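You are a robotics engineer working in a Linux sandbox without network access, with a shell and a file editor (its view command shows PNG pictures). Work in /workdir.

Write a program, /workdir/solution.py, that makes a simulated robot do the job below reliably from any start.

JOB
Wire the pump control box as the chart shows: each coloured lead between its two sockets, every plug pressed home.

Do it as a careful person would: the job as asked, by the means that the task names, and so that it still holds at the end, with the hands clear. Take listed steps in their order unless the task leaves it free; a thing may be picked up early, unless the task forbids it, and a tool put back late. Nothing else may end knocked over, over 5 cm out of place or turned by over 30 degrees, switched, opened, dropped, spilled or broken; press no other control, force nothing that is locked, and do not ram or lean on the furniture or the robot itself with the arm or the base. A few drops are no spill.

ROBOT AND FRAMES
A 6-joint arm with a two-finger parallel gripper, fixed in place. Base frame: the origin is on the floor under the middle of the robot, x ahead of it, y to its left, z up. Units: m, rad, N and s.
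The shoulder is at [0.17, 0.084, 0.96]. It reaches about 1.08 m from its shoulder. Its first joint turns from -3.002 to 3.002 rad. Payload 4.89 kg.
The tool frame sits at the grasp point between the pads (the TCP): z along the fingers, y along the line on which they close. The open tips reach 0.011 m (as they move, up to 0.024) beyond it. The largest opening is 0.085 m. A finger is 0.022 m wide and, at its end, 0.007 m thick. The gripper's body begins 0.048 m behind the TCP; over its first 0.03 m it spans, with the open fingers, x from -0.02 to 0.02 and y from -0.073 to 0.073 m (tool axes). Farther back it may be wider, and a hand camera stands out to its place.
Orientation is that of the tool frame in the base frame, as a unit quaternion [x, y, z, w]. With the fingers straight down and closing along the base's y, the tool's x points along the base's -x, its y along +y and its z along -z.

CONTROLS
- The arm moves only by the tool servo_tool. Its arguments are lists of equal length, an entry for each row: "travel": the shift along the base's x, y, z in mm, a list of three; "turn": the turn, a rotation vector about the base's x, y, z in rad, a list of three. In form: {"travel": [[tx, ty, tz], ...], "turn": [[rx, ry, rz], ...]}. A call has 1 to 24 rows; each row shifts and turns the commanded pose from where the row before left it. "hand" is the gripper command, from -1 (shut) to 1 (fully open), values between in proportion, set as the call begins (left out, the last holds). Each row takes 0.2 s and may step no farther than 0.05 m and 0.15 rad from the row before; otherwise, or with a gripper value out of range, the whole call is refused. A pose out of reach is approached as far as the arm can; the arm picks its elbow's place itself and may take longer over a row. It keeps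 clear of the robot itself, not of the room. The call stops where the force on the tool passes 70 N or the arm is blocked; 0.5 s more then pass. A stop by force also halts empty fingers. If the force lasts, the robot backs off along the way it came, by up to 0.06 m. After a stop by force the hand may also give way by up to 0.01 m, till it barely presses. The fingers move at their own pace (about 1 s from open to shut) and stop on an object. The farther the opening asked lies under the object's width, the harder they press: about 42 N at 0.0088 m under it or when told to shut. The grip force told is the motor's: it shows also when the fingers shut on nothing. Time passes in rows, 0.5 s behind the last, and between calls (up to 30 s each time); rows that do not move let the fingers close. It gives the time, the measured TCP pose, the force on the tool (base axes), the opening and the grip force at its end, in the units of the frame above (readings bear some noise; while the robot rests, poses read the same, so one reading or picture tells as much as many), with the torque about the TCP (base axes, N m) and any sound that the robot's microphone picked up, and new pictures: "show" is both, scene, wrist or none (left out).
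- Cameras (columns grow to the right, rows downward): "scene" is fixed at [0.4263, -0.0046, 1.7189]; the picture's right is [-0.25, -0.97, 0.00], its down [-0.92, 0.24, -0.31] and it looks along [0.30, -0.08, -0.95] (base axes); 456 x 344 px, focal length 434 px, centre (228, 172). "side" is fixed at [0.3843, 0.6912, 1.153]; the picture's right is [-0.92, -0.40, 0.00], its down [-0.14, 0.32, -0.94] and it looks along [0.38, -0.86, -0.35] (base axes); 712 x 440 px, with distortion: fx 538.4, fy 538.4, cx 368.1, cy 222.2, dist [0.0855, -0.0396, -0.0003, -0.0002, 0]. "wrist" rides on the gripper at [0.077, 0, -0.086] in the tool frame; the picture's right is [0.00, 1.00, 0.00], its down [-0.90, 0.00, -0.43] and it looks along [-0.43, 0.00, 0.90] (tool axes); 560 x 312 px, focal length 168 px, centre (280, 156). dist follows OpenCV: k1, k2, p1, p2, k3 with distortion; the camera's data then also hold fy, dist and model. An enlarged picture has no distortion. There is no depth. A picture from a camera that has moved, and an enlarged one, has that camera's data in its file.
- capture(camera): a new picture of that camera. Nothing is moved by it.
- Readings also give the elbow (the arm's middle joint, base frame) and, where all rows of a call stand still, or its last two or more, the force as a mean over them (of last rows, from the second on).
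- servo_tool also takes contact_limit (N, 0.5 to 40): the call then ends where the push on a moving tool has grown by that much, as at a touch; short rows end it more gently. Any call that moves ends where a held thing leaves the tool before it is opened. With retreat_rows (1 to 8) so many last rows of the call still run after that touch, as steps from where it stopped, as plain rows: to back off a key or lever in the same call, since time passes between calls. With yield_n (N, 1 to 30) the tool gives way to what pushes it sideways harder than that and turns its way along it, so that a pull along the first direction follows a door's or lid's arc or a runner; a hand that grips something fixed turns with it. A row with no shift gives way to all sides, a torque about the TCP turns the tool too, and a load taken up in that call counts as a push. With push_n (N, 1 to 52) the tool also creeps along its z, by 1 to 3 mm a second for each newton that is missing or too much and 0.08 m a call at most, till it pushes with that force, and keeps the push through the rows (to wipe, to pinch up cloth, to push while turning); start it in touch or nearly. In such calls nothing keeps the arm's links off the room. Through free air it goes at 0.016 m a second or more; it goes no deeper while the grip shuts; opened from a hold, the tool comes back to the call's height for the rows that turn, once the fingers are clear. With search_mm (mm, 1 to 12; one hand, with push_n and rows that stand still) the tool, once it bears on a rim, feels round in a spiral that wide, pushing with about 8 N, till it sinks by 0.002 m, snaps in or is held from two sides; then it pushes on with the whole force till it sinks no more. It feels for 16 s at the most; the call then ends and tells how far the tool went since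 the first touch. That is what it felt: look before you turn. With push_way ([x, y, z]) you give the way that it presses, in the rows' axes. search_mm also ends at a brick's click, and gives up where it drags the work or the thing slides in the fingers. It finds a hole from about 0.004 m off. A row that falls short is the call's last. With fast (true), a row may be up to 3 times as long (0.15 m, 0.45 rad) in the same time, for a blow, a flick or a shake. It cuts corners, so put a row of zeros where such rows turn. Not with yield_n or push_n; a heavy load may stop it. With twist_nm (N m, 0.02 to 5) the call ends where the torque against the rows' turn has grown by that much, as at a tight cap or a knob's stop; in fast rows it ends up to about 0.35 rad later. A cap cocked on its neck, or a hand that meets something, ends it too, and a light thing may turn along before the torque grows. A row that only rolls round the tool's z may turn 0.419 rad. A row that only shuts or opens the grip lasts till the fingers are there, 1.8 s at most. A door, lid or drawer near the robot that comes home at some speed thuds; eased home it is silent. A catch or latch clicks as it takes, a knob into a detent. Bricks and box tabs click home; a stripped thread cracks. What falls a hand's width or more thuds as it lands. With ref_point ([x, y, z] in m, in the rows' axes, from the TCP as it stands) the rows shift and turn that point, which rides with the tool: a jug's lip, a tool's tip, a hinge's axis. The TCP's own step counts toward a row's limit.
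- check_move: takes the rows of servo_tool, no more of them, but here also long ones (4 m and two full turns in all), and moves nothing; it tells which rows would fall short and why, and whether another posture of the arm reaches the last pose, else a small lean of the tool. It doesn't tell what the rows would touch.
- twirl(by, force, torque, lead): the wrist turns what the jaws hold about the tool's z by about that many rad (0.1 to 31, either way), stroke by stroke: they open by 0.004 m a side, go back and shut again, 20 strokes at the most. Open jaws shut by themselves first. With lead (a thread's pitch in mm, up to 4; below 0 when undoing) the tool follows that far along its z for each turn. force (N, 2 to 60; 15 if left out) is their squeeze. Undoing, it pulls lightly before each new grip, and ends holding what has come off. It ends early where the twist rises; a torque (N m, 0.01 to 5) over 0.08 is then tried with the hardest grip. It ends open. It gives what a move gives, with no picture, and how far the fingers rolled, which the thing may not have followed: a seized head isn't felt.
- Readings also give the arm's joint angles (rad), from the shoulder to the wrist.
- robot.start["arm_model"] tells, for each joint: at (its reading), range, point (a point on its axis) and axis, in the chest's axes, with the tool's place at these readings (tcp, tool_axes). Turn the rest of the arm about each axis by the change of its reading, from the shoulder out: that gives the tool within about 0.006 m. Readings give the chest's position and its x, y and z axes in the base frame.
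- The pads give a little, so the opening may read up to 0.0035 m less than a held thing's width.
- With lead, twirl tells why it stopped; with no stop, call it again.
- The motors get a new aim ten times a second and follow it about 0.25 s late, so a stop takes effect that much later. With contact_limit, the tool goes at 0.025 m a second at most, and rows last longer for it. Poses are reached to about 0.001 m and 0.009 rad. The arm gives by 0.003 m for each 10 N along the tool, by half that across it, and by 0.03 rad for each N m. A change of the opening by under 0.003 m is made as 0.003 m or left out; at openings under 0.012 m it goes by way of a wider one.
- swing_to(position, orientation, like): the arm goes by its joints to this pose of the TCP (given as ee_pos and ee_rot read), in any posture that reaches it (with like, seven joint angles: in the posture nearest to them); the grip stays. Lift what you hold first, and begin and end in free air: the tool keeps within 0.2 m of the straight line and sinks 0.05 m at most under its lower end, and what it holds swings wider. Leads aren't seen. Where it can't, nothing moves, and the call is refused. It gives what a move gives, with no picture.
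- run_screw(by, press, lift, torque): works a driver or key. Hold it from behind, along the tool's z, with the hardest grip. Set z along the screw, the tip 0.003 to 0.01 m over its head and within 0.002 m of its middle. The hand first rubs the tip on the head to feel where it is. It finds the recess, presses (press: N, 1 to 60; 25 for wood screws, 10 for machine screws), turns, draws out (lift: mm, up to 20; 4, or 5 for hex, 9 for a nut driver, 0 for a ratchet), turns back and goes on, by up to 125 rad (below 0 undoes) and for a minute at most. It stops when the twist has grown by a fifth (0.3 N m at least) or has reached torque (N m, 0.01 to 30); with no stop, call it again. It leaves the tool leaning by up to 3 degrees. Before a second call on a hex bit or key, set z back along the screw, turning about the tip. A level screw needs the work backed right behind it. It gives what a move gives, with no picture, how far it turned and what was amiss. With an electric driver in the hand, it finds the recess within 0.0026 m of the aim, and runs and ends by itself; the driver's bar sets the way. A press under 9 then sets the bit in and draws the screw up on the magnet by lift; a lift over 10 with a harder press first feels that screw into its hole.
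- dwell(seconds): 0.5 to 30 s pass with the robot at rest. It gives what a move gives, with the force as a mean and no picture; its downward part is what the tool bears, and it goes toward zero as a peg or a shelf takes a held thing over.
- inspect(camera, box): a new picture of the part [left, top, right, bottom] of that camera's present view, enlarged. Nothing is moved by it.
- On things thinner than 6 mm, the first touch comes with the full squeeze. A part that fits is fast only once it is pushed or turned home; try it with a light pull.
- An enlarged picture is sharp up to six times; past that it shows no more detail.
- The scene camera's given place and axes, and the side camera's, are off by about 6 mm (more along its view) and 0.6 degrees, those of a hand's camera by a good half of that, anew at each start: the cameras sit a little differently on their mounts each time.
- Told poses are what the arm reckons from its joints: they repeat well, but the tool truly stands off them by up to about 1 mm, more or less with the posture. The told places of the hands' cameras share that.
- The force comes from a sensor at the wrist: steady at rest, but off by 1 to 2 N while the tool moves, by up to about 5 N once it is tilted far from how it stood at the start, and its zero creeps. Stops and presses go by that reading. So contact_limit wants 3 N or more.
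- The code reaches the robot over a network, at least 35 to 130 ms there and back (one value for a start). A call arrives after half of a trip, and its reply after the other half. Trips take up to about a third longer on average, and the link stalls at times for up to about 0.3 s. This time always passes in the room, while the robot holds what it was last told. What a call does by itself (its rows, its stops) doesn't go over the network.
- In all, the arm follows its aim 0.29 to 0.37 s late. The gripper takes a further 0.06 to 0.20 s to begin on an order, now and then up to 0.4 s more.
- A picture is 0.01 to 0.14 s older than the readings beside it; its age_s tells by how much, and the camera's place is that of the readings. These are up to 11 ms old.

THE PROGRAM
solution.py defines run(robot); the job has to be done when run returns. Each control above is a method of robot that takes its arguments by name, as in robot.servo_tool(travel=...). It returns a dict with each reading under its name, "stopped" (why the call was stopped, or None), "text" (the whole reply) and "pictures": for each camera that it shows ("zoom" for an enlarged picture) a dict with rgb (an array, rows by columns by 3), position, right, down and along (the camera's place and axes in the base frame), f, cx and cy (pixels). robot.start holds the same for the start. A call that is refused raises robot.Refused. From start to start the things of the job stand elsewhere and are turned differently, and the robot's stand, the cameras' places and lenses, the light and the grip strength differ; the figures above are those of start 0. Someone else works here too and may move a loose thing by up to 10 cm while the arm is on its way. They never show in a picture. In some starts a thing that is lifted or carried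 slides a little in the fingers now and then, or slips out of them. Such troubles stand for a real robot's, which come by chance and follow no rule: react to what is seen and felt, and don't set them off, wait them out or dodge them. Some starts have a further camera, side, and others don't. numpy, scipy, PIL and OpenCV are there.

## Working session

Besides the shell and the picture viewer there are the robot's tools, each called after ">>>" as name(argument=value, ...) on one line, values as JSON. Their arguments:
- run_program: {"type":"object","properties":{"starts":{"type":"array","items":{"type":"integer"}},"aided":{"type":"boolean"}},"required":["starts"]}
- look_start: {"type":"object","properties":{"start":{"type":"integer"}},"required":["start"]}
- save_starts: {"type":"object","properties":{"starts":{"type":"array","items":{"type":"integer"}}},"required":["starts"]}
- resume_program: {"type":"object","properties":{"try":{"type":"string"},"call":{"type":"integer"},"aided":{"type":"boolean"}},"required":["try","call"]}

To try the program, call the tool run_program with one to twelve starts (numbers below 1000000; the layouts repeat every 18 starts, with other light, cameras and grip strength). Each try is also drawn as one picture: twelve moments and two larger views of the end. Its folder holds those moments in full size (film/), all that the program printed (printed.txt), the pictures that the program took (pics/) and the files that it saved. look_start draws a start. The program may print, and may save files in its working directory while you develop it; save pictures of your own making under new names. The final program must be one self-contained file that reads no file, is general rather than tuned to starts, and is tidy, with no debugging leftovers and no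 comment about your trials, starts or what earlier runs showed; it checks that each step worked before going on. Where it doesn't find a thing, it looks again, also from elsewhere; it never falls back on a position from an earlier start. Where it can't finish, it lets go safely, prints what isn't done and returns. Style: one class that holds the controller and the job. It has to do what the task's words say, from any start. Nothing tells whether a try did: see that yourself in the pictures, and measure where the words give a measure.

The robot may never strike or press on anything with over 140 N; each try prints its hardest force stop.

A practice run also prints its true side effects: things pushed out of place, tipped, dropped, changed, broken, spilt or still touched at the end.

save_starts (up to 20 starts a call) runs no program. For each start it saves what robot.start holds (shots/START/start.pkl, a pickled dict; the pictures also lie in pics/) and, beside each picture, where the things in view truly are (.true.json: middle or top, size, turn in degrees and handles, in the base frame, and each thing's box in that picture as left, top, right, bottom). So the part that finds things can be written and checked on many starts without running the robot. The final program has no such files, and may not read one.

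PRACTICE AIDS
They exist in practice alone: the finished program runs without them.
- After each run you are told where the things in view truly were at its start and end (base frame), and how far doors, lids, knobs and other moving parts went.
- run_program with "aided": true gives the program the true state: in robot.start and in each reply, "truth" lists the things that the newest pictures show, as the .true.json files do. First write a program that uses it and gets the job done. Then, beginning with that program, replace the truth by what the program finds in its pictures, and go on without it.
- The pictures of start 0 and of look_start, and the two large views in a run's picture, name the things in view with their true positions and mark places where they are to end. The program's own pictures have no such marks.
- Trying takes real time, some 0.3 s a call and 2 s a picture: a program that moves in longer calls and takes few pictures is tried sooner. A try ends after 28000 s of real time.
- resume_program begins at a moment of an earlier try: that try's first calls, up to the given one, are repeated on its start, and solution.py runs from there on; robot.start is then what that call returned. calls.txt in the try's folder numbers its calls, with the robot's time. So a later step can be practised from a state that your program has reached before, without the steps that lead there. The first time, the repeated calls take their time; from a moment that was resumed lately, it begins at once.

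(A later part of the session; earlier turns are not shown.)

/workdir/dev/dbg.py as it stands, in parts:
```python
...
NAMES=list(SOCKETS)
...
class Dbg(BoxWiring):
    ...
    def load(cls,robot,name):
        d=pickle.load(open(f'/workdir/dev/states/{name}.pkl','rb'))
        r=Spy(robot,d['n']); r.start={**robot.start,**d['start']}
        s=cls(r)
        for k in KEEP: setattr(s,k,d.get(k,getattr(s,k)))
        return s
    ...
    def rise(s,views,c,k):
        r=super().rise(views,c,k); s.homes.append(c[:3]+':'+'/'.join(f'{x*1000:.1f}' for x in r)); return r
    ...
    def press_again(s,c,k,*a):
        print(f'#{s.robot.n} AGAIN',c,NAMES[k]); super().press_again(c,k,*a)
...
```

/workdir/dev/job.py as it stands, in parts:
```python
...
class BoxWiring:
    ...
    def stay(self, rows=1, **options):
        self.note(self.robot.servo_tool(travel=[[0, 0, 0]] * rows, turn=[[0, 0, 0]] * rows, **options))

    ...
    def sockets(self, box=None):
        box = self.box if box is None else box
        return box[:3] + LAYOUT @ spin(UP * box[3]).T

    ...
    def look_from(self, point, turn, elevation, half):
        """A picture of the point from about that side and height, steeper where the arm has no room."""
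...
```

```bash
cd /workdir; sed -n 960,1400p dev/job.py
```

```text
        pieces = straight_pieces(points[self.distance_to_fixtures(points) > 0])
        pieces = sorted(pieces, key=lambda piece: -piece[0][2])[:16]
        return [Plug(centre - 0.014 * sign * way, sign * way) for centre, way in pieces for sign in (1, -1)]

    def partner(self, colour):
        """The lead's other plug as it hangs from the held one, or None."""
        held, drop = middle(in_room(self.pose, self.held)), self.drop(colour)

        def in_reach(points):
            aside, below = np.linalg.norm((points - held)[..., :2], axis=-1), (held - points)[..., 2]
            return (aside < 0.06 + 0.25 * drop) & (below > 0.5 * drop - 0.01) & (below < 1.3 * drop + 0.03)

        around = held + block_of_points((-0.14, -0.14, -0.4), (0.14, 0.14, 0.02), 0.004)
        for half in (0.09, 0.2):
            self.let_hang()
            view = self.colour_view(self.picture(held - drop * UP - 0.03 * self.front, half), colour)
            beside = np.linalg.norm(np.cross(unit(around - view["eye"]), held - view["eye"]), axis=1) > 0.012
            for _, guess in find_plugs([view], around[beside & in_reach(around)], HANGING)[:3]:
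                close = self.colour_view(self.picture(middle(guess), 0.03), colour)
                sight = middle(guess) - close["eye"]
                ray = block_of_points((-0.04, -0.04, 0.6), (0.041, 0.041, 1.4), 0.016) * np.linalg.norm(sight)
                for score, plug in find_plugs([close], close["eye"] + ray @ frame(sight, UP).T, HANGING)[:1]:
                    if score > SURE and plug.axis[2] > 0.85 and in_reach(middle(plug)):
                        return plug
        return None

    def rise(self, views, colour, socket):
        """How far the colour's plug stands out of the socket in each view that tells; infinite if it is open."""
        point, rises = self.sockets()[socket], []
        for view in views:
            view = self.colour_view(view, colour)
            plug = fit_plug([view], Plug(point, UP), IN_SOCKET)
            if score_of([view], plug) > 0.55:
                rises.append(plug.shoulder[2] - point[2])
            elif find_ring(view, point, 0.002) is not None:
                rises.append(np.inf)
        return rises

    # Planning

    def drop(self, colour):
        """About how far a lead's plug hangs below the held one; a lead is the longer the wider its span."""
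        a, b = LAYOUT[list(self.wiring[colour])]
        return 1.25 * np.linalg.norm(a - b) - 0.04

    def usual_hang(self, colour, side, R):
        """About where the tip of a lead's plug hangs from that of the other, held upright with these tool axes."""
        drop = self.drop(colour)
        back = unit(R[:, 2] * [1, 1, 0])
        return min(0.5 * drop, 0.05) * back + 0.029 * side * (drop < LONG) * R[:, 1] - 0.9 * drop * UP

    def grasps(self, plug, pitches, depths=(0.0057,), radius=RADIUS):
        """The clear ways to take the plug, each with its cost."""
        others = [plug_balls(other) for found in self.loose.values() for score, other in found[:2]
                  if score > SURE and np.linalg.norm(middle(other) - middle(plug)) > 0.01]
        others, cables = np.vstack(others + [np.zeros((0, 4))]), np.vstack([self.arches(), self.neighbours])
        top = frame(plug.axis, UP + 0.001 * self.front)[:, 0]
        for pitch, depth, turn in product(pitches, depths, range(-180, 180, 10)):
            grasp = Grasp(plug, spin(plug.axis * np.radians(turn)) @ top, pitch, depth, radius)
            poses = [shifted(grasp_pose(grasp), back * way_off(grasp.side)) for back in (0, 0.01, 0.025, 0.045)]
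            slack = min(self.slack(poses[0]), self.slack(poses[-1]))
            if slack < 0:
                continue
            balls = np.vstack([self.body(pose, AJAR) for pose in poses]
                              + [self.body(poses[0], opening) for opening in (AJAR / 2 + radius, 2 * radius)])
            if (balls[:, 2] - balls[:, 3]).min() < self.bench - 0.0005:
                continue
            room, to_cables = min(self.clearance(balls), self.gap(balls, others)), self.gap(balls, cables)
            if room > 0.0008 and (to_cables > 0 or self.brush_cables):
                cost = abs(pitch - pitches[0]) / 20 + (depths[0] - depth) / 0.002
                cost += shortfall(room, 0.006) + shortfall(slack, 0.02) + 2 * shortfall(to_cables, 0.012)
                yield cost + 2 * self.times_tried(poses[0][0], 0.004), grasp

    def times_tried(self, points, within):
        """How many earlier attempts with this lead were made so near each point."""
        return sum(np.linalg.norm(points - tried, axis=-1) < within for tried in self.tried)

    def insertions(self, socket, held):
        """The clear ways to seat the held plug in the socket: cost, the hand's lean and the tool's axes."""
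        arches = self.arches()
        for turn in range(-105, 106, 15):
            lean = self.round_from_front(turn)
            pose = upright_pose(held, self.sockets()[socket], lean)
            slack = min(self.slack(pose), self.slack(shifted(pose, 0.1 * UP)))
            balls = np.vstack([self.body(shifted(pose, back * way_off(lean)), AJAR) for back in (0, 0.02, 0.04)])
            room = self.gap(balls, self.standing_plugs())
            if slack > 0.005 and room > 0.002 and self.clearance(balls) > 0.001:
                cost = abs(turn) / 150 + shortfall(room, 0.008) + shortfall(slack, 0.04)
                yield cost + 2 * shortfall(self.gap(balls, arches), 0.012), lean, pose[1]

    def standing_room(self, long):
        """Spots to stand a hanging plug on, and their cost: on the blocks or, for a long lead, before the box."""
        spots = plane_grid(self.box[:3], self.box_axes, (0.21, 0.27), 0.003).reshape(-1, 3)
        if long:
            spots = spots[::3] - BOX_HEIGHT * UP
            margin = ((spots - self.box[:3]) @ self.front + PARTS[11, 0] - 0.02) / 2
            taken = np.mean([~self.bare(spots + 0.04 * way) for way in LYING.axes[::3]], 0)
        else:
            u, v, _ = ((spots - self.box[:3]) @ self.box_axes).T[..., None]
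            front, back, right, left, _ = PARTS[:5].T
            margin, taken = np.minimum(np.minimum(u - front, back - u), np.minimum(v - right, left - v)).max(1), 0
        spots, cost = spots[margin > 0.008], (6 * shortfall(margin, 0.022) + 12 * taken)[margin > 0.008]
        things = np.vstack([self.arches(), self.standing_plugs()])
        if len(things):
            cost += 8 * shortfall(np.linalg.norm(spots[:, None, :2] - things[:, :2], axis=-1).min(1), 0.036)
        return spots, cost + 3 * self.times_tried(spots, 0.02)

    def first_endings(self, held, colour, hang):
        """Cost, socket, lean and the spot for the partner, whose tip hangs so from the held one's in tool axes."""
        pair, drop = self.wiring[colour], self.drop(colour)
        long = drop > LONG
        rest = (SPREAD + np.linalg.norm(LAYOUT[pair[0]] - LAYOUT[pair[1]])) / 2
        spots, room = self.standing_room(long)
        for socket, target in (pair, pair[::-1]):
            offsets = (spots - self.sockets()[socket]) * [1, 1, 0]
            apart = np.linalg.norm(offsets, axis=1)
            to_go = np.linalg.norm(spots - self.sockets()[target], axis=1)
            usual = room + to_go / (0.06 if long else 0.03) + 8 * shortfall(apart, SPREAD)
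            for cost, lean, R in self.insertions(socket, held):
                if long:
                    sideways = np.maximum(0, abs(offsets @ self.box_axes[:, 1]) - 0.065)
                    strain = np.hypot(apart - 0.11 - 0.15 * drop, 2 * sideways) / 0.03
                else:
                    strain = np.linalg.norm(offsets - rest * unit(R @ hang * [1, 1, 0]), axis=1) / 0.03
                costs = usual + strain ** 2 + 6 * np.maximum(0, unit(offsets) @ lean + 0.3 * long)
                yield cost + 0.5 * costs.min(), socket, lean, spots[np.argmin(costs)]

    def second_endings(self, held, socket, first):
        """Cost and lean for a lead's second plug; a far stretched cable is kept off the fingers."""
        span = self.sockets()[first] - self.sockets()[socket]
        for cost, lean, _ in self.insertions(socket, held):
            yield cost + (1 + unit(span) @ lean) * (np.linalg.norm(span) / 0.2) ** 2, lean

    def choose_grasp(self, colour, plugs):
        """The best grasp that lets a plug be seated straight away, or None."""
        options, endings = [], {}
        socket, first = sorted(self.wiring[colour], key=self.seated.__contains__)
        for plug in plugs:
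            for cost, grasp in self.grasps(plug, (35, 45, 25, 60, 75) if first in self.seated else (35, 45, 25)):
                hand, held = partner_side(grasp, plugs), in_hand(grasp_pose(grasp), plug)
                kind = grasp.pitch, hand
                if kind not in endings and first in self.seated:
                    endings[kind] = list(self.second_endings(held, socket, first))
                elif kind not in endings:
                    endings[kind] = [(end[0], end[2]) for end in self.first_endings(held, colour, (-0.5, hand, 0.4))]
                options += [(cost + ending + twist(grasp, lean), grasp) for ending, lean in endings[kind]]
        return cheapest(options)

    def places(self, drop):
        """Plugs laid flat on bare bench where the lead has room and can be taken well, each with its cost."""
        now = in_room(self.pose, self.held)
        spots = plane_grid(self.box[:3] + (RADIUS - BOX_HEIGHT) * UP, self.box_axes, (0.2, 0.46), 0.02).reshape(-1, 3)
        footprint = block_of_points((-0.02, -0.05, 0), (0.11 + 0.3 * drop, 0.051, 0.001), 0.01)
        for axis in LYING.axes[::2]:
            points = spots[:, None] + footprint @ frame(UP, axis).T - RADIUS * UP
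            taken = 1 - self.bare(points.reshape(-1, 3)).reshape(len(spots), -1).mean(1)
            for spot, share in zip(spots[taken < 0.2], taken[taken < 0.2]):
                plug = Plug(spot, axis)
                poses = grasp_pose(Grasp(plug, UP, 35, 0.0057, RADIUS)), laid_pose(self.held, plug)
                if all(self.slack(shifted(pose, 0.05 * UP)) > 0.04 and self.wrist_room(pose) > 0.012
                       and self.clearance(self.body(pose, AJAR)) > 0.012 for pose in poses):
                    effort = np.linalg.norm(spot - now.shoulder) / 0.2 + 0.5 * (1 - axis @ now.axis)
                    yield 40 * share + effort + self.times_tried(spot, 0.05), plug

    # Handling

    def holds(self):
        return self.held_radius * 2 - 0.0035 < self.state["opening"] < self.held_radius * 2 + 0.0025

    def take(self, colour, grasp, views):
        """Grips the plug, if a last look finds it still there."""
        pose, way = grasp_pose(grasp), way_off(grasp.side)
        if self.travel(shifted(pose, 0.035 * way)):
            self.grip(AJAR)
            view = self.colour_view(self.picture(middle(grasp.plug), 0.03), colour)
            plug = self.settle(views + [view], grasp.plug)
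            if score_of([view], plug) > 0.35 and self.close_on(grasp._replace(plug=plug)):
                return True
        self.tried += [pose[0], middle(grasp.plug)]
        return False

    def close_on(self, grasp):
        """Shuts the fingers on a plug or cable, less deeply where something beside it is in their way."""
        pose, self.held_radius = grasp_pose(grasp), grasp.radius
        if self.servo([shifted(pose, 0.01 * way_off(grasp.side))], contact_limit=7):
            self.servo([pose], contact_limit=7)
        while hold_depth(in_hand(self.pose, grasp.plug)) > 0.0012:
            self.held = in_hand(self.pose, grasp.plug)
            self.grip(SHUT)
            if self.holds():
                return True
            if self.state["opening"] < grasp.radius:
                break
            self.grip(AJAR)
            if not self.servo([shifted(self.pose, 0.0035 * grasp.side)], contact_limit=5):
                break
        self.let_go(grasp.side)
        return False

    def let_go(self, side):
        """Opens and backs off to that side; a cable that catches is stripped off along the fingers."""
        self.grip(AJAR)
        self.held = None
        for _ in range(3):
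            if self.servo([self.within_reach(shifted(self.pose, 0.045 * way_off(side)))], contact_limit=5):
                return
            back = self.pose[0] - 0.01 * way_off(side), self.pose[1]
            self.servo([back, shifted(back, -0.03 * back[1][:, 2])], contact_limit=5)

    def put_down(self):
        """Lowers what is still held till it rests on something, and lets go."""
        if self.holds():
            self.servo([shifted(self.pose, (self.bench - self.pose[0][2]) * UP)], contact_limit=4)
        self.let_go(unit(-self.pose[1][:, 2] * [1, 1, 0.1]))

    def lift(self, height):
        """Raises the hand, straight up at first; tells whether it still holds the lead."""
        way = [shifted(self.pose, 0.012 * UP), self.within_reach(shifted(self.pose, height * UP))]
        return self.servo(way) and self.holds()

    def lay_down(self, colour, side):
        """Lays the held lead on a free part of the bench, its other plug first and off to that side."""
        drop = self.drop(colour)
        plug = cheapest(self.places(drop)) if self.holds() else None
        if plug is not None and self.lift(0.08):
            pose = laid_pose(self.held, plug)
            above = shifted(pose, (drop + 0.07) * UP + (0.04 + 0.4 * drop) * plug.axis + 0.05 * side * pose[1][:, 1])
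            if self.travel(self.within_reach(above), drop + np.array([0.07, 0.13, 0.19])):
                self.servo([shifted(pose, 0.012 * UP)], 0.02)
                self.loose[colour] = [(1, plug)]
                self.tried.append(plug.shoulder)
        self.put_down()

    def fish_out(self, colour):
        """Lifts a lead gently by its cable and lays it on the bench; tells whether there was a clear way to."""
        point = ([middle(plug) for _, plug in self.loose[colour]] + [self.box[:3]])[0]
        pieces = self.cable_pieces(colour, point)
        grasp = cheapest(option for piece in pieces for option in self.grasps(piece, (90, 60), (0.005, 0.002), CABLE))
        if grasp is None:
            return False
        self.tried.append(grasp_pose(grasp)[0])
        if self.travel(shifted(grasp_pose(grasp), 0.035 * way_off(grasp.side))):
            self.grip(AJAR)
            if not self.close_on(grasp):
                return True
            if self.servo([self.within_reach(shifted(self.pose, (self.drop(colour) + 0.05) * UP))], contact_limit=5):
                self.lay_down(colour, 0)
            else:
                self.put_down()
        return True

    def seat(self, socket, lean):
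        """Presses the held plug into the socket and lets go once it is heard to snap home; tells whether it did."""
        for along in (0, -0.004, 0.004):
            over = upright_pose(self.held, self.sockets()[socket] + along * lean + (PIN + 0.003) * UP, lean)
            self.servo([shifted(over, (self.pose[0] - over[0]) * UP), over], 0.015, contact_limit=8)
            if not self.holds():
                break
            in_hole = self.push_home(socket)
            if socket in self.latched:
                self.seated.add(socket)
                self.let_go(lean)
                return True
            self.servo([shifted(self.pose, (max(0, over[0][2] - self.pose[0][2]) + 0.004) * UP)])
            if in_hole:
                break
        return False

    def push_home(self, socket):
        """Pushes ever harder, hardest only on a plug that has begun to sink; tells whether it had."""
        self.press(socket, 8)
        touched = self.pose[0][2]
        self.press(socket, 22)
        sank = touched - self.pose[0][2] > 0.002
        if sank:
            self.press(socket, 30)
        self.ease_off()
        return sank

    def carry_to_box(self, colour):
        """Brings the held lead before the box, high enough to hang free."""
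        height = self.drop(colour) + 0.12
        point = self.sockets()[list(self.wiring[colour])].mean(0)
        point += (0.15 - (point - self.box[:3]) @ self.front) * self.front + height * UP
        return self.lift(0.07) and self.travel(upright_pose(self.held, point, self.front), (height, height + 0.05))

    def seat_first(self, colour, side):
        """Stands the lead's hanging plug on a flat spot, where it can be taken next, and seats the held one."""
        partner = self.partner(colour)
        if partner is None:
            hang = self.usual_hang(colour, side, self.pose[1])
        else:
            hang = tip(partner) - tip(in_room(self.pose, self.held))
        hang = hang @ self.pose[1]
        ending = cheapest((cost, rest) for cost, *rest in self.first_endings(self.held, colour, hang))
        if ending is None or not self.holds():
            return False
        socket, lean, spot = ending
        over = upright_pose(self.held, self.sockets()[socket] + (PIN + 0.006) * UP, lean)
        touching = upright_pose(self.held, spot - over[1] @ hang + PIN * UP, lean)
        if not self.travel(shifted(touching, (self.pose[0] - touching[0]) * UP), (0,)):
            return False
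        self.let_hang()
        self.tried.append(spot)
        self.loose[colour] = [(0, Plug(spot + PIN * UP, UP))]
        landing = shifted(touching, max(-0.01 if self.drop(colour) > LONG else -0.03, over[0][2] - touching[0][2]) * UP)
        return self.servo([landing], 0.015) and self.travel(over, (0,), 0.008) and self.seat(socket, lean)

    def seat_second(self, colour, grasp):
        """Seats the lead's second plug, or else puts it back where it was taken, for a better grip."""
        socket, first = sorted(self.wiring[colour], key=self.seated.__contains__)
        endings = self.second_endings(self.held, socket, first)
        lean = cheapest((cost + twist(grasp, lean), lean) for cost, lean in endings)
        if lean is not None and self.lift(0.014):
            lifted, heights = self.pose, (0, 0.05, 0.08)
            self.loose[colour] = [(0, Plug(self.sockets()[socket], UP))]
            over = upright_pose(self.held, self.sockets()[socket] + 0.022 * UP, lean)
            if self.travel(over, heights) and self.seat(socket, lean):
                return
            if self.holds() and self.travel(lifted, heights):
                self.loose[colour] = [(0, grasp.plug)]
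        self.put_down()

    # The job

    def advance(self, colour):
        """One step with a lead: seats a plug, or else puts the lead where that can be done."""
        seated = self.seated.intersection(self.wiring[colour])
        plugs, views = self.locate(colour, 2 - len(seated))
        plugs = [plug for plug in plugs if self.stuck(plug)] or plugs
        grasp = self.choose_grasp(colour, plugs)
        if seated:
            if grasp is None:
                self.free_socket(colour, seated.pop())
            elif self.take(colour, grasp, views):
                self.seat_second(colour, grasp)
            return
        steep = (option for plug in plugs for option in self.grasps(plug, (75, 90, 60, 105, 120), (0.0057, 0.002)))
        ready, grasp = grasp is not None, grasp or cheapest(steep)
        if grasp is None:
            self.brush_cables |= not self.fish_out(colour)
        elif self.take(colour, grasp, views):
            side = partner_side(grasp, plugs)
            self.vacate(colour)
            ready &= hold_depth(self.held) > 0.0035
            if not (ready and self.carry_to_box(colour) and self.seat_first(colour, side)):
                self.lay_down(colour, side)

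    def free_socket(self, colour, socket):
        """Counts the socket's plug as loose, so that it is sought there and taken anew."""
        self.seated.remove(socket)
        self.latched.discard(socket)
        self.loose[colour] = [(0, Plug(self.sockets()[socket], UP))]

    def press_again(self, colour, socket, rise, views):
        """Presses home a plug that stands a little out of its socket."""
        self.free_socket(colour, socket)
        options = self.grasps(Plug(self.sockets()[socket] + rise * UP, UP), (35, 45))
        grasp = cheapest((cost + twist(grasp, self.front), grasp) for cost, grasp in options)
        if grasp is not None and self.take(colour, grasp, [self.colour_view(view, colour) for view in views]):
            for force in (8, 22, 30):
                self.press(socket, force)
            self.ease_off()
            self.let_go(grasp.side)
        self.seated.add(socket)

    def check(self, colours, sights=((-25, 30), (25, 30))):
        """Looks whether the leads' plugs are home and sees to those that are not; tells whether all were."""
        plugs = [(colour, socket) for colour in colours for socket in self.seated.intersection(self.wiring[colour])]
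        points = self.sockets()[[socket for colour in colours for socket in self.wiring[colour]]]
        centre, half = points.mean(0) + 0.01 * UP, 0.03 + np.ptp(points, axis=0).max() / 3
        wide, sound = [self.look_from(centre, turn, elevation, half) for turn, elevation in sights], True
        for colour, socket in plugs:
            rises, allowed = self.rise(wide, colour, socket), 0.003 if socket in self.latched else 0.0013
            if median_low(rises or [np.inf]) > allowed:
                close = [self.look_from(self.sockets()[socket], turn, 48, 0.04) for turn in (-45, 10, 45)]
                rise = median_low(self.rise(close, colour, socket) or rises or [np.inf])
                if rise > 0.005:
                    self.free_socket(colour, socket)
                elif rise > allowed:
                    self.press_again(colour, socket, rise, close)
                sound &= rise <= allowed
        return sound

    def is_wired(self, colour):
        return self.seated.issuperset(self.wiring[colour])

    def wire(self, colour):
        """Works on a lead till both its plugs are seen to be home, for a limited number of steps."""
        self.tried = []
        for step in range(12):
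            self.brush_cables |= step >= 7
            if not self.is_wired(colour):
                self.advance(colour)
            elif self.check([colour]):
                self.loose.pop(colour, None)
                break
        self.brush_cables = False

    def work(self):
        """Wires the leads from the back of the box to its front, so that the hand has a free way to each."""
        self.find_box()
        self.read_chart()
        self.calibrate()
        self.survey()
        order = sorted(self.wiring, key=lambda colour: -LAYOUT[list(self.wiring[colour]), 0].sum())
        for _ in range(3):
            for colour in order:
                if not self.is_wired(colour):
                    self.wire(colour)
            if self.check(order, ((30, 40), (0, 50), (-30, 40))) and len(self.seated) == len(SOCKETS):
                return
        empty = [name for socket, name in enumerate(SOCKETS) if socket not in self.seated]
        raise Unfinished("no plug is home in " + ", ".join(empty) if empty else "a plug is not quite home")

    def withdraw(self):
        """Lets go of anything held and takes the hand well clear of the box."""
        if self.held is not None:
            self.put_down()
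        if self.box is not None:
            self.travel(self.within_reach(view_pose(self.box[:3], self.front, 55, 0.36)))

    def run(self):
        try:
            self.work()
            print("All leads are wired as the chart shows.")
        except (Unfinished, self.robot.Refused) as trouble:
            print(f"Not done: {trouble}.")
        self.withdraw()


def run(robot):
    BoxWiring(robot).run()
```

```bash
cd /workdir; cat dev/dbg.py; cat dev/lg.sh; cat /tmp/ed.py; cat dev/pk.py
```

```text
import sys,pickle,time,os
sys.path.insert(0,'/workdir/dev')
from job import *
import job
NAMES=list(SOCKETS)
np.set_printoptions(precision=4,suppress=True,linewidth=200)
KEEP=('latched','mount','box','chart','white','wiring','seated','loose','held','overview','shoulder','upper_arm','forearm','wrist_offset','wrist_link','hand_length','roll_limit')
class Spy:
    """counts calls"""
    def __init__(s,r,n=0): s.r=r; s.n=n; s.start=r.start; s.Refused=r.Refused
    def __getattr__(s,k):
        f=getattr(s.r,k)
        def g(**kw):
            s.n+=1; s.last=f(**kw); return s.last
        return g
class Dbg(BoxWiring):
    def save(s,name):
        d={k:getattr(s,k) for k in KEEP}; d['overview']=[dict(v,rgb=v['rgb'].astype(np.uint8)) for v in s.overview]; d['n']=s.robot.n; d['start']={k:s.robot.start[k] for k in ('arm_model','pictures','chest position')}
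        pickle.dump(d,open(f'/workdir/dev/states/{name}.pkl','wb')); print('==',name,'call',s.robot.n)
    @classmethod
    def load(cls,robot,name):
        d=pickle.load(open(f'/workdir/dev/states/{name}.pkl','rb'))
        r=Spy(robot,d['n']); r.start={**robot.start,**d['start']}
        s=cls(r)
        for k in KEEP: setattr(s,k,d.get(k,getattr(s,k)))
        return s
    def loc(s,p): return ((np.asarray(p)-s.box[:3])@s.box_axes*1000).round(1)
    def rep(s,tag):
        l=dict(s.state); l['stopped']=l['stopped'] and ('TOUCH' if 'as much as' in l['stopped'] else l['stopped'])
        tip=s.loc(in_room(s.pose,s.held).shoulder) if s.held is not None else s.loc(s.pose[0])
        print(f"#{s.robot.n} {tag} t={l['clock']} at={tip} F={l['wrist_force']} T={l['wrist_torque']} open={l['opening']} stop={str(l['stopped'])[:70]}", [x for x in l['text'].split('\n') if not x.startswith(('clock','ee_','wrist_','opening','grip_','joint','elbow','chest','stopped'))])
    def pl(s,p): return '(%.0f %.0f %.0f|%.2f %.2f %.2f)'%(*s.loc(p.shoulder),*(p.axis@s.box_axes))
    def ang(s,v): return round(np.degrees(np.arctan2(-(v@s.box_axes)[1],-(v@s.box_axes)[0])))
    def look_at(s,c,point,*a):
        found,views=super().look_at(c,point,*a); print(f'#{s.robot.n} look',c,s.loc(point).round(),*a,[f'{sc:.2f} {s.pl(p)}' for sc,p in found]); return found,views
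    def survey(s):
        super().survey(); print(f'#{s.robot.n} survey',' '.join(c+':'+','.join(f'{sc:.2f}' for sc,p in f[:3]) for c,f in s.loose.items()))
    def take(s,c,g,v):
        r=super().take(c,g,v); print(f'#{s.robot.n}  take',r,s.loc(g.plug.shoulder).round(),g.pitch,s.ang(g.side),round(hold_depth(s.held)*1000,1) if r else '',s.state['opening']); return r
    def partner(s,c):
        h=super().partner(c); print(f'#{s.robot.n}  partner',h and (((tip(h)-tip(in_room(s.pose,s.held)))@s.box_axes*1000).round(),(h.axis@s.box_axes).round(2)),[s.loc(t['centre'])-s.loc(middle(h)) for t in s.robot.last.get('truth',[]) if h and t['name']==c+' plug']); return h
    def disturb(s): pass
    def fish_out(s,c):
        print(f'#{s.robot.n} FISH',c); r=super().fish_out(c); print(f'#{s.robot.n}  fished',r); return r
    def cable_pieces(s,*a):
        r=super().cable_pieces(*a); print('  pieces',len(r)//2,[tuple(int(x) for x in s.loc(middle(p))) for p in r[:8:2]]); return r
    def close_on(s,g):
        r=super().close_on(g)
        if g.radius!=RADIUS: print(f'#{s.robot.n}  cable',r,s.pl(g.plug),g.pitch,g.depth,s.state['opening'])
        return r
    def leads_beside(s,*a):
        r=super().leads_beside(*a)
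        if len(r): print('  beside',len(r),[round(s.gap(r,plug_balls(p))*1000) for p in a[1]])
        return r
    def seat(s,k,lean):
        s.disturb()
        print('  seat',NAMES[k],s.ang(lean),'spot',s.tried and s.loc(s.tried[-1])); return super().seat(k,lean)
    def lay_down(s,c,side):
        super().lay_down(c,side); print(f'#{s.robot.n}  laid',s.loose[c] and s.pl(s.loose[c][0][1]),side)
    def press(s,sock,f,**k):
        if sock in s.latched: return
        super().press(sock,f,**k); r=sock in s.latched; print(f'#{s.robot.n}  press' if f>10 or r else f'#{s.robot.n}  touch',f,k or '',s.state['clock'],s.loc(in_room(s.pose,s.held).shoulder),s.state['wrist_force'][2],[x.replace('the tool went since the first touch','went') for x in s.state['text'].split('\n') if x.startswith(('the tool','heard'))]); return r
    def servo(s,poses,*a,**k):
        f0=s.state['wrist_force'][2]; r=super().servo(poses,*a,**k); e=np.linalg.norm(s.pose[0]-poses[-1][0])*1000
        if not r or e>4 and f0<4 or 'heard' in s.state['text']: s.rep(f'   servo err {e:.1f}')
        return r
    def travel(s,*a,**k):
        r=super().travel(*a,**k)
        if not r: print(f'#{s.robot.n}   travel failed',s.loc(a[0][0]),s.slack(a[0]))
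        return r
    def wire(s,c):
        if s.is_wired(c): return
        s.save(f'{s.name}_{c}'); super().wire(c); print('DONE',c,s.is_wired(c),s.state['clock'])
    def rise(s,views,c,k):
        r=super().rise(views,c,k); s.homes.append(c[:3]+':'+'/'.join(f'{x*1000:.1f}' for x in r)); return r
    def check(s,cs,*a,**k):
        if len(cs)>1: s.save(f'{s.name}_check')
        s.homes=[]; r=super().check(cs,*a,**k); print(f'#{s.robot.n}','CHECK' if len(cs)>1 else ' rise',r,' '.join(s.homes)); return r
    def press_again(s,c,k,*a):
        print(f'#{s.robot.n} AGAIN',c,NAMES[k]); super().press_again(c,k,*a)
    def free_socket(s,c,k):
        if sys._getframe(1).f_code.co_name!='press_again': print(f'#{s.robot.n} FREE',c,NAMES[k])
        super().free_socket(c,k)
    def put_down(s):
        super().put_down(); s.rep('put down')
    def run(s):
        import io,contextlib
        class Tee(io.StringIO):
            pass
        f=open('log.txt','w',buffering=1)
        with contextlib.redirect_stdout(f): super().run()
        f.close(); L=open('log.txt').read().split('\n')
        print(f"looks {sum(' look ' in l for l in L)} surveys {sum(' survey ' in l for l in L)} presses {sum(' press ' in l for l in L)} laid {sum(' laid ' in l for l in L)} take-fails {sum('take False' in l for l in L)} no-partner {sum('partner None' in l for l in L)} freed {sum(' FREE ' in l for l in L)} again {sum(' AGAIN ' in l for l in L)} pops {sum('pop' in l for l in L)} servo {sum('servo err' in l for l in L)} travel {sum('travel failed' in l for l in L)}")
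        print(*[l[:16] if 'CHECK' in l else l for l in L if 'CHECK' in l or l.startswith(('All','Not'))])
    name=os.path.basename(os.getcwd())
    def picture(s,*a):
        v=super().picture(*a)
        d={k:v[k] for k in v if k not in('rgb','fingers')}; d['pose']=s.pose; d['opening']=s.state['opening']; d['held']=s.held
        pickle.dump(d,open(f'v{s.robot.n}.pkl','wb')); return v
def load_view(f,s,rng=0.27):
    import json
    c=json.load(open(f.replace('.png','.json'))); rgb=cv2.imread(f)[:,:,::-1].astype(np.float32)
    v={'rgb':rgb,'f':c['f'],'range':rng,'centre':np.array([c['cx'],c['cy']])-0.5,'told':(np.array(c['position']),np.column_stack([c[k] for k in('right','down','along')])),'fingers':np.zeros(rgb.shape[:2],bool)}
    return mounted(v,s.mount)
def offline(name):
    class R: start={}; Refused=Exception
    R.start=pickle.load(open('/workdir/shots/0/start.pkl','rb'))
    return Dbg.load(R,name)
def overlay(v,plugs,scale=3,half=0.035,showmap=False):
    c=project(v,middle(plugs[0])); h=half*v['f']/v['range']; k=150/h*scale/2
    M=np.array([[k,0,75*scale-k*c[0]],[0,k,75*scale-k*c[1]]])
    src=np.dstack([np.nan_to_num(v['map'],nan=.4)*255]*3) if showmap else v['rgb']
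    im=np.clip(cv2.warpAffine(src,M,(150*scale,150*scale),flags=cv2.INTER_CUBIC),0,255).astype(np.uint8)[:,:,::-1].copy()
    for p,col in zip(plugs,[(0,255,255),(255,0,255),(255,255,0)]*3):
        for q in np.vstack([outline_pixels(v,p.shoulder[None],p.axis[None],[0])[0,0],project(v,p.shoulder-PIN*p.axis)]): cv2.circle(im,tuple(np.int32(np.round(M@np.r_[q,1]))),1,col,-1)
    return im

def getview(run,k,s):
    import pk
    f=pk.table(run)[k]; d=os.path.dirname(f)+f'/../v{k}.pkl'
    v=load_view(f,s)
    if os.path.exists(d):
        v.update(pickle.load(open(d,'rb'))); p,R=v['pose']; v['fingers']=covered(v,*(p+finger_corners(v['opening'])@R.T))
    return v

def resume(robot,state,colours,check=False):
    import contextlib
    s=Dbg.load(robot,state); s.state=robot.start
    if 'clock' not in s.state: s.stay()
    with open('log.txt','w',buffering=1) as f, contextlib.redirect_stdout(f):
        for c in colours: s.wire(c)
        if check: s.check(list(s.wiring),((30, 40), (0, 50), (-30, 40)))
        s.withdraw()
    print('resumed',[(c,s.is_wired(c)) for c in colours])

class Askew(Dbg):
    """believes the plug to sit otherwise than it does"""
    phase=1
    errors=[(17,0),(0,3),(10,0),(24,0),(-10,0),(17,-2),(0,-4),(20,2),(-17,0),(14,0),(0,5),(8,2),(28,0),(17,0)]
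    def disturb(s):
        s.count=getattr(s,'count',0)+1
        if not s.errors or s.count%3!=s.phase: return
        t,d=s.errors[0]; s.errors=s.errors[1:]; h=s.held; a=spin([0,-np.radians(t),0])@h.axis
        s.held=Plug(middle(h)-BODY/2*a+np.cross([0,1,0],h.axis)*d/1000,a); print('  ASKEW',t,d)

class Drop(Dbg):
    """opens the fingers now and then on the way"""
    def __init__(s,r):
        super().__init__(r); s.rng=np.random.default_rng(int(s.name.split('start')[-1])); s.drops=0
    def servo(s,poses,*a,**k):
        caller=sys._getframe(1).f_code.co_name
        if s.held is not None and s.holds() and caller in('travel','lift') and s.drops<3 and s.rng.random()<0.045:
            s.drops+=1; rows=s.rows(poses); n=int(s.rng.integers(len(rows)))+1
            super().servo(rows[:n]); s.rep('  DROP '+caller); s.grip(0.02); s.grip(SHUT); s.state=dict(s.state,stopped='dropped'); return False
        return super().servo(poses,*a,**k)
#!/bin/bash
# compact log
sed -E 's/array| T=\[[^]]*\]|heard: | \[\]$//g; s/ +/ /g; s/\[ /[/g; s/\. / /g; s/\.\]/]/g; s/survey.*/survey/' /workdir/runs/$1*/log.txt | grep -v "touch 8\|inhand" | cut -c1-${W:-140}
import re
src=open('/workdir/dev/job.py').read()
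def method(name,new):
    global src
    m=re.search(r'^    def %s\(.*?(?=^    def |^    @|^    # [A-Z]|^def |\Z)'%name,src,re.S|re.M)
    assert m,name
    src=src[:m.start()]+(new.strip('\n')+'\n\n' if new.strip() else '')+src[m.end():]
def rep(a,b):
    global src
    assert src.count(a)==1,(a,src.count(a))
    src=src.replace(a,b)
def save(): open('/workdir/dev/job.py','w').write(src.rstrip('\n')+'\n')
# pk.py run cols scale call numbers...  -> montage of the inspect pictures of these calls
import sys,glob,os
sys.path.insert(0,'/workdir/dev')
import cv2,numpy as np
def table(run):
    run=glob.glob(f'/workdir/runs/{run}*')[0]
    calls=[int(l.split()[0]) for l in open(run+'/calls.txt') if l.split() and l.split()[-1]=='inspect']
    fs=sorted(glob.glob(run+'/pics/*zoom.png'),key=lambda f:int(os.path.basename(f).split('_')[0]))
    return dict(zip(calls[::-1],fs[::-1]))
if __name__=='__main__':
    T=table(sys.argv[1]); cols=int(sys.argv[2]); sc=float(sys.argv[3]); want=[]
    for a in sys.argv[4:]:
        lo,hi=(a.split('-')*2)[:2]; want+=[k for k in sorted(T) if int(lo)<=k<=int(hi)]
    ims=[]
    for k in want:
        im=cv2.resize(cv2.imread(T[k])[::-1,::-1],(int(560*sc),int(312*sc)),interpolation=cv2.INTER_AREA); cv2.putText(im,str(k),(3,16),0,0.6,(0,255,255),2); ims.append(im)
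    ims+=[ims[0]*0]*(-len(ims)%cols)
    cv2.imwrite('/workdir/dev/m1.png',np.vstack([np.hstack(ims[i:i+cols]) for i in range(0,len(ims),cols)]))
```

```bash
cd /workdir; W=170 dev/lg.sh 035_start49 | awk '/_green call/{f=1} f' | head -120; ls runs | tail -5; ls dev/states | grep 035_start49
```

```text
== 035_start49_green call 534
#538 look green [-56 177 -36] (70, 50) ['1.05 (-27 167 -36|-0.05 1.00 0.00)', '1.05 (-69 164 -36|0.03 1.00 0.00)']
#543 take True [-27 167 -36] 35 3 6.1 0.0119
#549 partner (([29., 38., -217]), ([0.07, 0.04, 1 ]))
 seat mains E -90 spot [-186 48 -42]
#557 press 22 1101.2 [-60.4 115.6 1 ] 21.3 ['snap']
#565 look green [-186 48 -20] (70, 50) ['0.99 (-180 56 -36|0.89 -0.02 0.46)']
#570 take True [-180 56 -36] 35 37 5.4 0.0129
 seat motor E 75 spot [-186 48 -42]
#575 press 22 1132.7 [-66.6 -116.6 -1.2] 21.5 ['snap']
#583 rise True gre:1.3/1.2 gre:1.5/0.9
DONE green True 1145.0
== 035_start49_check call 583
#631 CHECK True bla:1.2 bla:1.5 bla:0.5/0.2/0.1 red:2.0 red:5.1/-0.3/0.1 red:1.5 red:0.3/0.4/0.1 bro:1.5/1.3 bro:0.1/1.4/-0.2 bro:1.4/1.9/1.7 bro:0.6/0.2 ora:1.9 ora:0.4/
== 035_start49_blue call 631
#635 look blue [-18 27 22] (22, 13) ['0.94 (-16 50 6|0.08 0.86 0.50)']
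#635 FREE blue mains N
#639 look blue [-5 116 12] (22, 13) ['1.00 (-5 116 0|0.01 0.00 1.00)', '0.98 (-17 50 6|0.08 0.86 0.51)']
#644 take True [-5 116 0] 35 -92 5.7 0.0129
#645 servo err 0.8 t=1229.9 at=[-5.6 115.9 70.2] F=[2.0, -1.1, 0.5] open=0.0129 stop=None ['pop']
#654 partner None
 seat mains N -90 spot [-18 48 0]
#661 press 22 1261.0 [-4.4 115.9 -0.4] 21.0 ['snap']
#669 look blue [-18 48 22] (22, 13) ['0.97 (-27 66 7|0.28 0.76 0.58)']
#669 FREE blue mains N
#673 look blue [-5 116 12] (22, 13) ['1.00 (-6 116 0|0.00 0.01 1.00)', '0.87 (-27 66 6|0.24 0.77 0.60)']
#678 take True [-6 116 0] 35 -87 5.5 0.0129
#679 servo err 0.5 t=1289.0 at=[-4.8 115.6 70 ] F=[1.8, -1.3, 0.8] open=0.0129 stop=None ['pop']
#690 partner None
 seat mains N -90 spot [-33 33 0]
#697 press 22 1323.8 [-4.3 115.4 0.1] 21.3 ['snap']
#705 look blue [-33 33 22] (22, 13) ['0.90 (-51 44 28|0.55 0.81 0.21)']
#705 FREE blue mains N
#709 look blue [-5 116 12] (22, 13) ['0.97 (-50 44 27|0.46 0.85 0.26)', '0.92 (-5 116 0|0.01 -0.00 1.00)']
#714 take True [-5 116 0] 35 -87 5.7 0.0129
#715 servo err 0.1 t=1353.1 at=[-5.1 116.1 70.5] F=[2.0, -1.6, 0.2] open=0.0129 stop=None ['pop']
#725 partner None
 seat mains N -90 spot [-9 30 0]
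#732 press 22 1386.9 [-4.5 116 0.2] 21.0 ['snap']
#740 look blue [-9 30 22] (22, 13) ['0.75 (-17 53 6|0.05 0.84 0.55)']
#744 look blue [-9 30 22] (62, 45) ['1.00 (-18 53 5|0.10 0.83 0.55)']
#744 FREE blue mains N
#748 look blue [-5 116 12] (22, 13) ['0.91 (-5 116 1|-0.01 -0.01 1.00)', '0.83 (-19 53 7|0.14 0.85 0.51)']
#753 take True [-5 116 1] 35 -89 4.7 0.0129
#754 servo err 0.6 t=1421.9 at=[-5.7 115.6 70.3] F=[1.9, -1.3, 0.5] open=0.0129 stop=None ['pop']
#764 partner None
 seat mains N -90 spot [-18 48 0]
#771 press 22 1453.9 [-4.5 115.6 0.2] 21.3 ['snap']
#779 look blue [-18 48 22] (22, 13) ['0.88 (-24 63 7|0.21 0.80 0.57)']
#784 take True [-24 63 7] 60 108 5.1 0.0122
 seat capacitor A 15 spot [-18 48 0]
#789 press 22 1489.0 [-25.9 45.6 0.4] 20.9 ['snap']
#797 rise True blu:0.5/0.5 blu:0.4/0.3
DONE blue True 1500.7
== 035_start49_check call 797
#839 CHECK True bla:1.3 bla:-0.1/0.4/1.0 bla: bla:-0.3/0.6/0.8 red:1.5/1.8/2.1 red:5.1/0.2/0.3 red:2.0/2.1/2.1 red:0.2/0.4/0.9 bro:1.2 bro:1.7/1.2 ora:1.7/1.9 ora:0.1/0.7
All leads are wired as the chart shows.
035_start41
035_start49
035_start52
035_start53
036_start49
035_start49_black.pkl
035_start49_blue.pkl
035_start49_brown.pkl
035_start49_check.pkl
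035_start49_green.pkl
035_start49_orange.pkl
035_start49_purple.pkl
035_start49_red.pkl
```

```bash
cd /workdir; grep -h " rise " runs/035_start*/log.txt | cut -c1-80 | awk '{$1="";print}' | sort | head -70
```

```text
 rise True bla:-0.4/-0.8 bla:-0.2/-0.7
 rise True bla:0.2/0.4 bla:0.3/0.3
 rise True bla:0.3/0.5 bla:0.4/0.3
 rise True bla:0.4/0.4 bla:0.4/0.5
 rise True bla:0.6/0.5 bla:0.8/0.4
 rise True bla:0.7/0.8 bla:0.5/0.7
 rise True bla:0.7/0.8 bla:0.6/0.7
 rise True bla:1.0/1.1 bla:0.7/0.9
 rise True blu:0.1/0.1 blu:0.7/0.4
 rise True blu:0.1/0.5 blu:0.2/0.5
 rise True blu:0.2/0.4 blu:0.5/0.5
 rise True blu:0.3/0.6 blu:0.6/0.9
 rise True blu:0.5/0.5 blu:0.4/0.3
 rise True blu:0.5/0.5 blu:0.5/0.3
 rise True blu:0.7/0.6 blu:0.6/0.4
 rise True blu:0.8/1.0 blu:0.7/0.8
 rise True bro:-0.0/-0.1 bro:-0.1/-0.3
 rise True bro:-0.1/0.4 bro:-0.1/0.3
 rise True bro:0.1/-0.6 bro:0.2/-0.2
 rise True bro:0.2/0.5 bro:0.3/0.4
 rise True bro:0.2/0.6 bro:0.3/0.8
 rise True bro:0.3/0.5 bro:0.2/0.3
 rise True bro:0.3/0.5 bro:0.5/0.4
 rise True bro:0.3/1.1 bro:0.9/1.3
 rise True gre:-0.0/0.4 gre:0.6/0.3
 rise True gre:-0.3/0.3 gre:0.9/0.5
 rise True gre:0.3/1.2 gre:0.4/0.4
 rise True gre:0.5/0.9 gre:0.7/-0.2
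 rise True gre:1.0/1.8 gre:1.3/0.9
 rise True gre:1.1/1.3 gre:1.4/0.7
 rise True gre:1.2/1.6 gre:1.3/1.0
 rise True gre:1.3/1.2 gre:1.5/0.9
 rise True ora:0.1/-0.1 ora:-0.3/-0.2
 rise True ora:0.2/0.3 ora:0.2/0.5
 rise True ora:0.5/0.4 ora:0.2/0.5
 rise True ora:0.7/0.6 ora:0.7/0.8
 rise True ora:0.8/0.6 ora:0.9/0.9
 rise True ora:0.9/0.8 ora:0.8/0.8
 rise True ora:0.9/0.8 ora:0.9/1.0
 rise True ora:1.2/0.4 ora:1.1/0.7
 rise True pur:-0.2/0.4 pur:-0.2/0.6
 rise True pur:0.1/-0.4 pur:-0.4/-0.5
 rise True pur:0.3/0.1 pur:-0.1/0.1
 rise True pur:0.4/0.5 pur:0.5/0.7
 rise True pur:0.7/0.3 pur:0.8/0.7
 rise True pur:0.7/0.5 pur:0.6/0.7
 rise True pur:1.0/0.2 pur:0.9/0.6
 rise True pur:1.2/0.5 pur:1.2/0.9
 rise True red:-0.1/0.0 red:-0.1/-0.0
 rise True red:-0.2/-0.5 red:0.1/-0.3
 rise True red:0.0/0.3 red:0.1/0.2
 rise True red:0.3/0.6 red:0.4/0.5
 rise True red:0.6/0.4 red:0.6/0.3
 rise True red:0.6/0.7 red:0.9/1.5
 rise True red:0.7/0.4 red:0.9/0.5
 rise True red:0.7/0.9 red:0.6/0.8
```

```bash
cd /workdir; cat > solution.py <<'E'
import sys; sys.path.insert(0,'/workdir/dev')
from dbg import *
def run(robot):
    s=Dbg.load(robot,'035_start49_check'); s.stay()
    def show(tag):
        r=s.robot.capture(camera='wrist')
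        print(tag,[(t['name'][:3],t['centre'][2]) for t in r.get('truth',[]) if 'plug' in t['name']])
    show('start')
    for k in s.wiring['green']:
        vs=[s.look_from(s.sockets()[k],t,48,0.04) for t in (-45,10,45)]
        s.homes=[]; s.rise(vs,'green',k); print(NAMES[k],s.homes); show('before')
        s.press_again('green',k,0.001,vs)
        vs=[s.look_from(s.sockets()[k],t,48,0.04) for t in (-45,10,45)]
        s.homes=[]; s.rise(vs,'green',k); print(NAMES[k],s.homes); show('after')
E
tail -3 runs/035_start49/calls.txt
```

```text
838 1556.3 s servo_tool
839 1556.4 s inspect
840 1561.2 s servo_tool
```

>>> resume_program(try="035_start49", call=840, aided=true)

```text
start 49: the program ran to its end; ended at 1632 s after 55 calls; force stops 0; side effects: none; picture: runs/037_start49/film.png
truly, at the start (base frame, m): brown lead middle [0.915, 0.28, 0.743]; brown plug middle [0.949, 0.226, 0.746], turned 12.0 degrees; brown plug middle [0.908, 0.217, 0.746], turned 12.0 degrees; red lead middle [0.776, 0.289, 0.743]; red plug middle [0.824, 0.248, 0.746], turned 30.0 degrees; red plug middle [0.788, 0.226, 0.746], turned 30.0 degrees; blue lead middle [0.723, 0.295, 0.745]; blue plug middle [0.726, 0.226, 0.747], turned -19.0 degrees; blue plug middle [0.687, 0.243, 0.746], turned -12.0 degrees; green lead middle [0.723, 0.25, 0.742]; green plug middle [0.743, 0.159, 0.746], turned 1.0 degrees; green plug middle [0.702, 0.156, 0.746], turned -2.0 degrees; black lead middle [0.924, -0.25, 0.743]; black plug middle [0.912, -0.187, 0.746], turned 30.0 degrees; black plug middle [0.876, -0.208, 0.746], turned 30.0 degrees; orange lead middle [0.754, -0.338, 0.743]
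truly, at the end (base frame, m): brown lead middle [0.827, 0.07, 0.854]; brown plug middle [0.823, 0.042, 0.794], turned -142.0 degrees; brown plug middle [0.821, 0.096, 0.794], turned -156.0 degrees; red lead middle [0.828, -0.02, 0.854]; red plug middle [0.823, -0.044, 0.794], turned -139.0 degrees; red plug middle [0.823, 0.004, 0.794], turned -157.0 degrees; blue lead middle [0.752, 0.062, 0.853]; blue plug middle [0.743, 0.026, 0.794], turned 84.0 degrees; blue plug middle [0.765, 0.096, 0.794], turned 175.0 degrees; green lead middle [0.703, -0.023, 0.848]; green plug middle [0.709, 0.095, 0.794], turned 110.0 degrees; green plug middle [0.702, -0.136, 0.794], turned 147.0 degrees; black lead middle [0.83, -0.108, 0.854]; black plug middle [0.823, -0.082, 0.794], turned 26.0 degrees; black plug middle [0.828, -0.136, 0.794], turned 37.0 degrees; orange lead middle [0.775, -0.092, 0.854]
start [('bro', 0.794), ('bro', 0.794), ('red', 0.794), ('red', 0.794), ('blu', 0.794), ('blu', 0.794), ('gre', 0.795), ('gre', 0.796), ('bla', 0.794), ('bla', 0.794)]
mains E ['gre:-0.1/0.6/-0.1']
before [('bro', 0.794), ('bro', 0.794), ('red', 0.794), ('red', 0.794), ('blu', 0.794), ('blu', 0.794), ('gre', 0.795), ('gre', 0.796), ('bla', 0.794), ('bla', 0.794)]
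#806 AGAIN green mains E
#811  take True [-61. 116.   1.] 35 0 5.9 0.0122
#812  touch 8  1578.5 [-61.4 115.9  -0.7] 8.1 []
#813  press 22  1580.8 [-60.6 115.9  -1. ] 20.9 []
#814  press 30  1583.2 [-60.2 115.5  -1.6] 29.0 []
mains E ['gre:0.7/-0.8/-0.5']
after [('bro', 0.794), ('bro', 0.794), ('red', 0.794), ('red', 0.794), ('blu', 0.794), ('blu', 0.794), ('gre', 0.794), ('gre', 0.796), ('bla', 0.794), ('bla', 0.794)]
motor E ['gre:1.0/1.0/1.2']
before [('bro', 0.794), ('bro', 0.794), ('red', 0.794), ('red', 0.794), ('blu', 0.794), ('blu', 0.794), ('gre', 0.794), ('gre', 0.796), ('bla', 0.794), ('bla', 0.794)]
#833 AGAIN green motor E
#838  take True [ -68. -116.    1.] 35 0 5.8 0.0129
#839  touch 8  1614.4 [ -67.9 -116.1   -0.9] 7.3 []
#840  press 22  1616.7 [ -67.1 -116.2   -2.1] 20.8 []
#841  press 30  1619.0 [ -67.  -116.3   -2.2] 29.5 []
motor E ['gre:0.5/0.7/1.0']
after [('bro', 0.794), ('bro', 0.794), ('red', 0.794), ('red', 0.794), ('blu', 0.794), ('blu', 0.794), ('gre', 0.794), ('gre', 0.794), ('bla', 0.794), ('bla', 0.794)]
```

```bash
cd /workdir; cat > solution.py <<'E'
def run(robot):
    r=robot.capture(camera='scene')
    print([(t['name'][:3],t['centre'][2]) for t in r.get('truth',[]) if 'plug' in t['name']])
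    r=robot.capture(camera='wrist')
    print([(t['name'][:3],t['centre'][2]) for t in r.get('truth',[]) if 'plug' in t['name']])
E
sed -n 550,600p runs/035_start49/calls.txt | tr '\n' ';'
```

```text
550 1080.7 s servo_tool;551 1084.3 s dwell;552 1087.9 s servo_tool;553 1093.7 s servo_tool;554 1095.4 s servo_tool;555 1096.5 s servo_tool;556 1098.9 s servo_tool;557 1101.2 s servo_tool;558 1102.2 s servo_tool;559 1103.1 s servo_tool;560 1104.5 s servo_tool;561 1107.0 s servo_tool;562 1109.7 s servo_tool;563 1109.8 s inspect;564 1112.2 s servo_tool;565 1112.3 s inspect;566 1117.4 s servo_tool;567 1117.5 s inspect;568 1119.5 s servo_tool;569 1120.6 s servo_tool;570 1121.9 s servo_tool;571 1123.1 s servo_tool;572 1126.7 s servo_tool;573 1128.0 s servo_tool;574 1130.3 s servo_tool;575 1132.7 s servo_tool;576 1133.6 s servo_tool;577 1134.6 s servo_tool;578 1135.7 s servo_tool;579 1138.2 s servo_tool;580 1142.7 s servo_tool;581 1142.8 s inspect;582 1145.0 s servo_tool;583 1145.2 s inspect;584 1146.9 s servo_tool;585 1147.0 s inspect;586 1148.6 s servo_tool;587 1148.7 s inspect;588 1150.3 s servo_tool;589 1150.4 s inspect;590 1152.2 s servo_tool;591 1152.3 s inspect;592 1154.5 s servo_tool;593 1154.6 s inspect;594 1156.4 s servo_tool;595 1156.5 s inspect;596 1160.3 s servo_tool;597 1160.4 s inspect;598 1162.6 s servo_tool;599 1162.7 s inspect;600 1164.5 s servo_tool;
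```

>>> resume_program(try="035_start49", call=583, aided=true)

```text
start 49: the program ran to its end; ended at 1145 s after 2 calls; force stops 0; side effects: none; picture: runs/038_start49/film.png
truly, at the start (base frame, m): brown lead middle [0.915, 0.28, 0.743]; brown plug middle [0.949, 0.226, 0.746], turned 12.0 degrees; brown plug middle [0.908, 0.217, 0.746], turned 12.0 degrees; red lead middle [0.776, 0.289, 0.743]; red plug middle [0.824, 0.248, 0.746], turned 30.0 degrees; red plug middle [0.788, 0.226, 0.746], turned 30.0 degrees; blue lead middle [0.723, 0.295, 0.745]; blue plug middle [0.726, 0.226, 0.747], turned -19.0 degrees; blue plug middle [0.687, 0.243, 0.746], turned -12.0 degrees; green lead middle [0.723, 0.25, 0.742]; green plug middle [0.743, 0.159, 0.746], turned 1.0 degrees; green plug middle [0.702, 0.156, 0.746], turned -2.0 degrees; black lead middle [0.924, -0.25, 0.743]; black plug middle [0.912, -0.187, 0.746], turned 30.0 degrees; black plug middle [0.876, -0.208, 0.746], turned 30.0 degrees; orange lead middle [0.754, -0.338, 0.743]
truly, at the end (base frame, m): brown lead middle [0.827, 0.07, 0.854]; brown plug middle [0.823, 0.042, 0.794], turned -142.0 degrees; brown plug middle [0.821, 0.096, 0.794], turned -156.0 degrees; red lead middle [0.828, -0.02, 0.854]; red plug middle [0.823, -0.044, 0.794], turned -139.0 degrees; red plug middle [0.823, 0.004, 0.794], turned -157.0 degrees; blue lead middle [0.761, 0.079, 0.85]; blue plug middle [0.754, 0.04, 0.794], turned 175.0 degrees; blue plug middle [0.765, 0.096, 0.794], turned -178.0 degrees; green lead middle [0.723, -0.022, 0.848]; green plug middle [0.709, 0.096, 0.794], turned 113.0 degrees; green plug middle [0.702, -0.136, 0.794], turned 146.0 degrees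; black lead middle [0.83, -0.108, 0.854]; black plug middle [0.823, -0.082, 0.794], turned 26.0 degrees; black plug middle [0.828, -0.136, 0.794], turned 37.0 degrees; orange lead middle [0.775, -0.092, 0.854]
[('bro', 0.794), ('bro', 0.794), ('red', 0.794), ('red', 0.794), ('blu', 0.794), ('blu', 0.794), ('gre', 0.794), ('gre', 0.794), ('bla', 0.794), ('bla', 0.794)]
[('bro', 0.794), ('bro', 0.794), ('red', 0.794), ('red', 0.794), ('blu', 0.794), ('blu', 0.794), ('gre', 0.794), ('gre', 0.794), ('bla', 0.794), ('bla', 0.794)]
```

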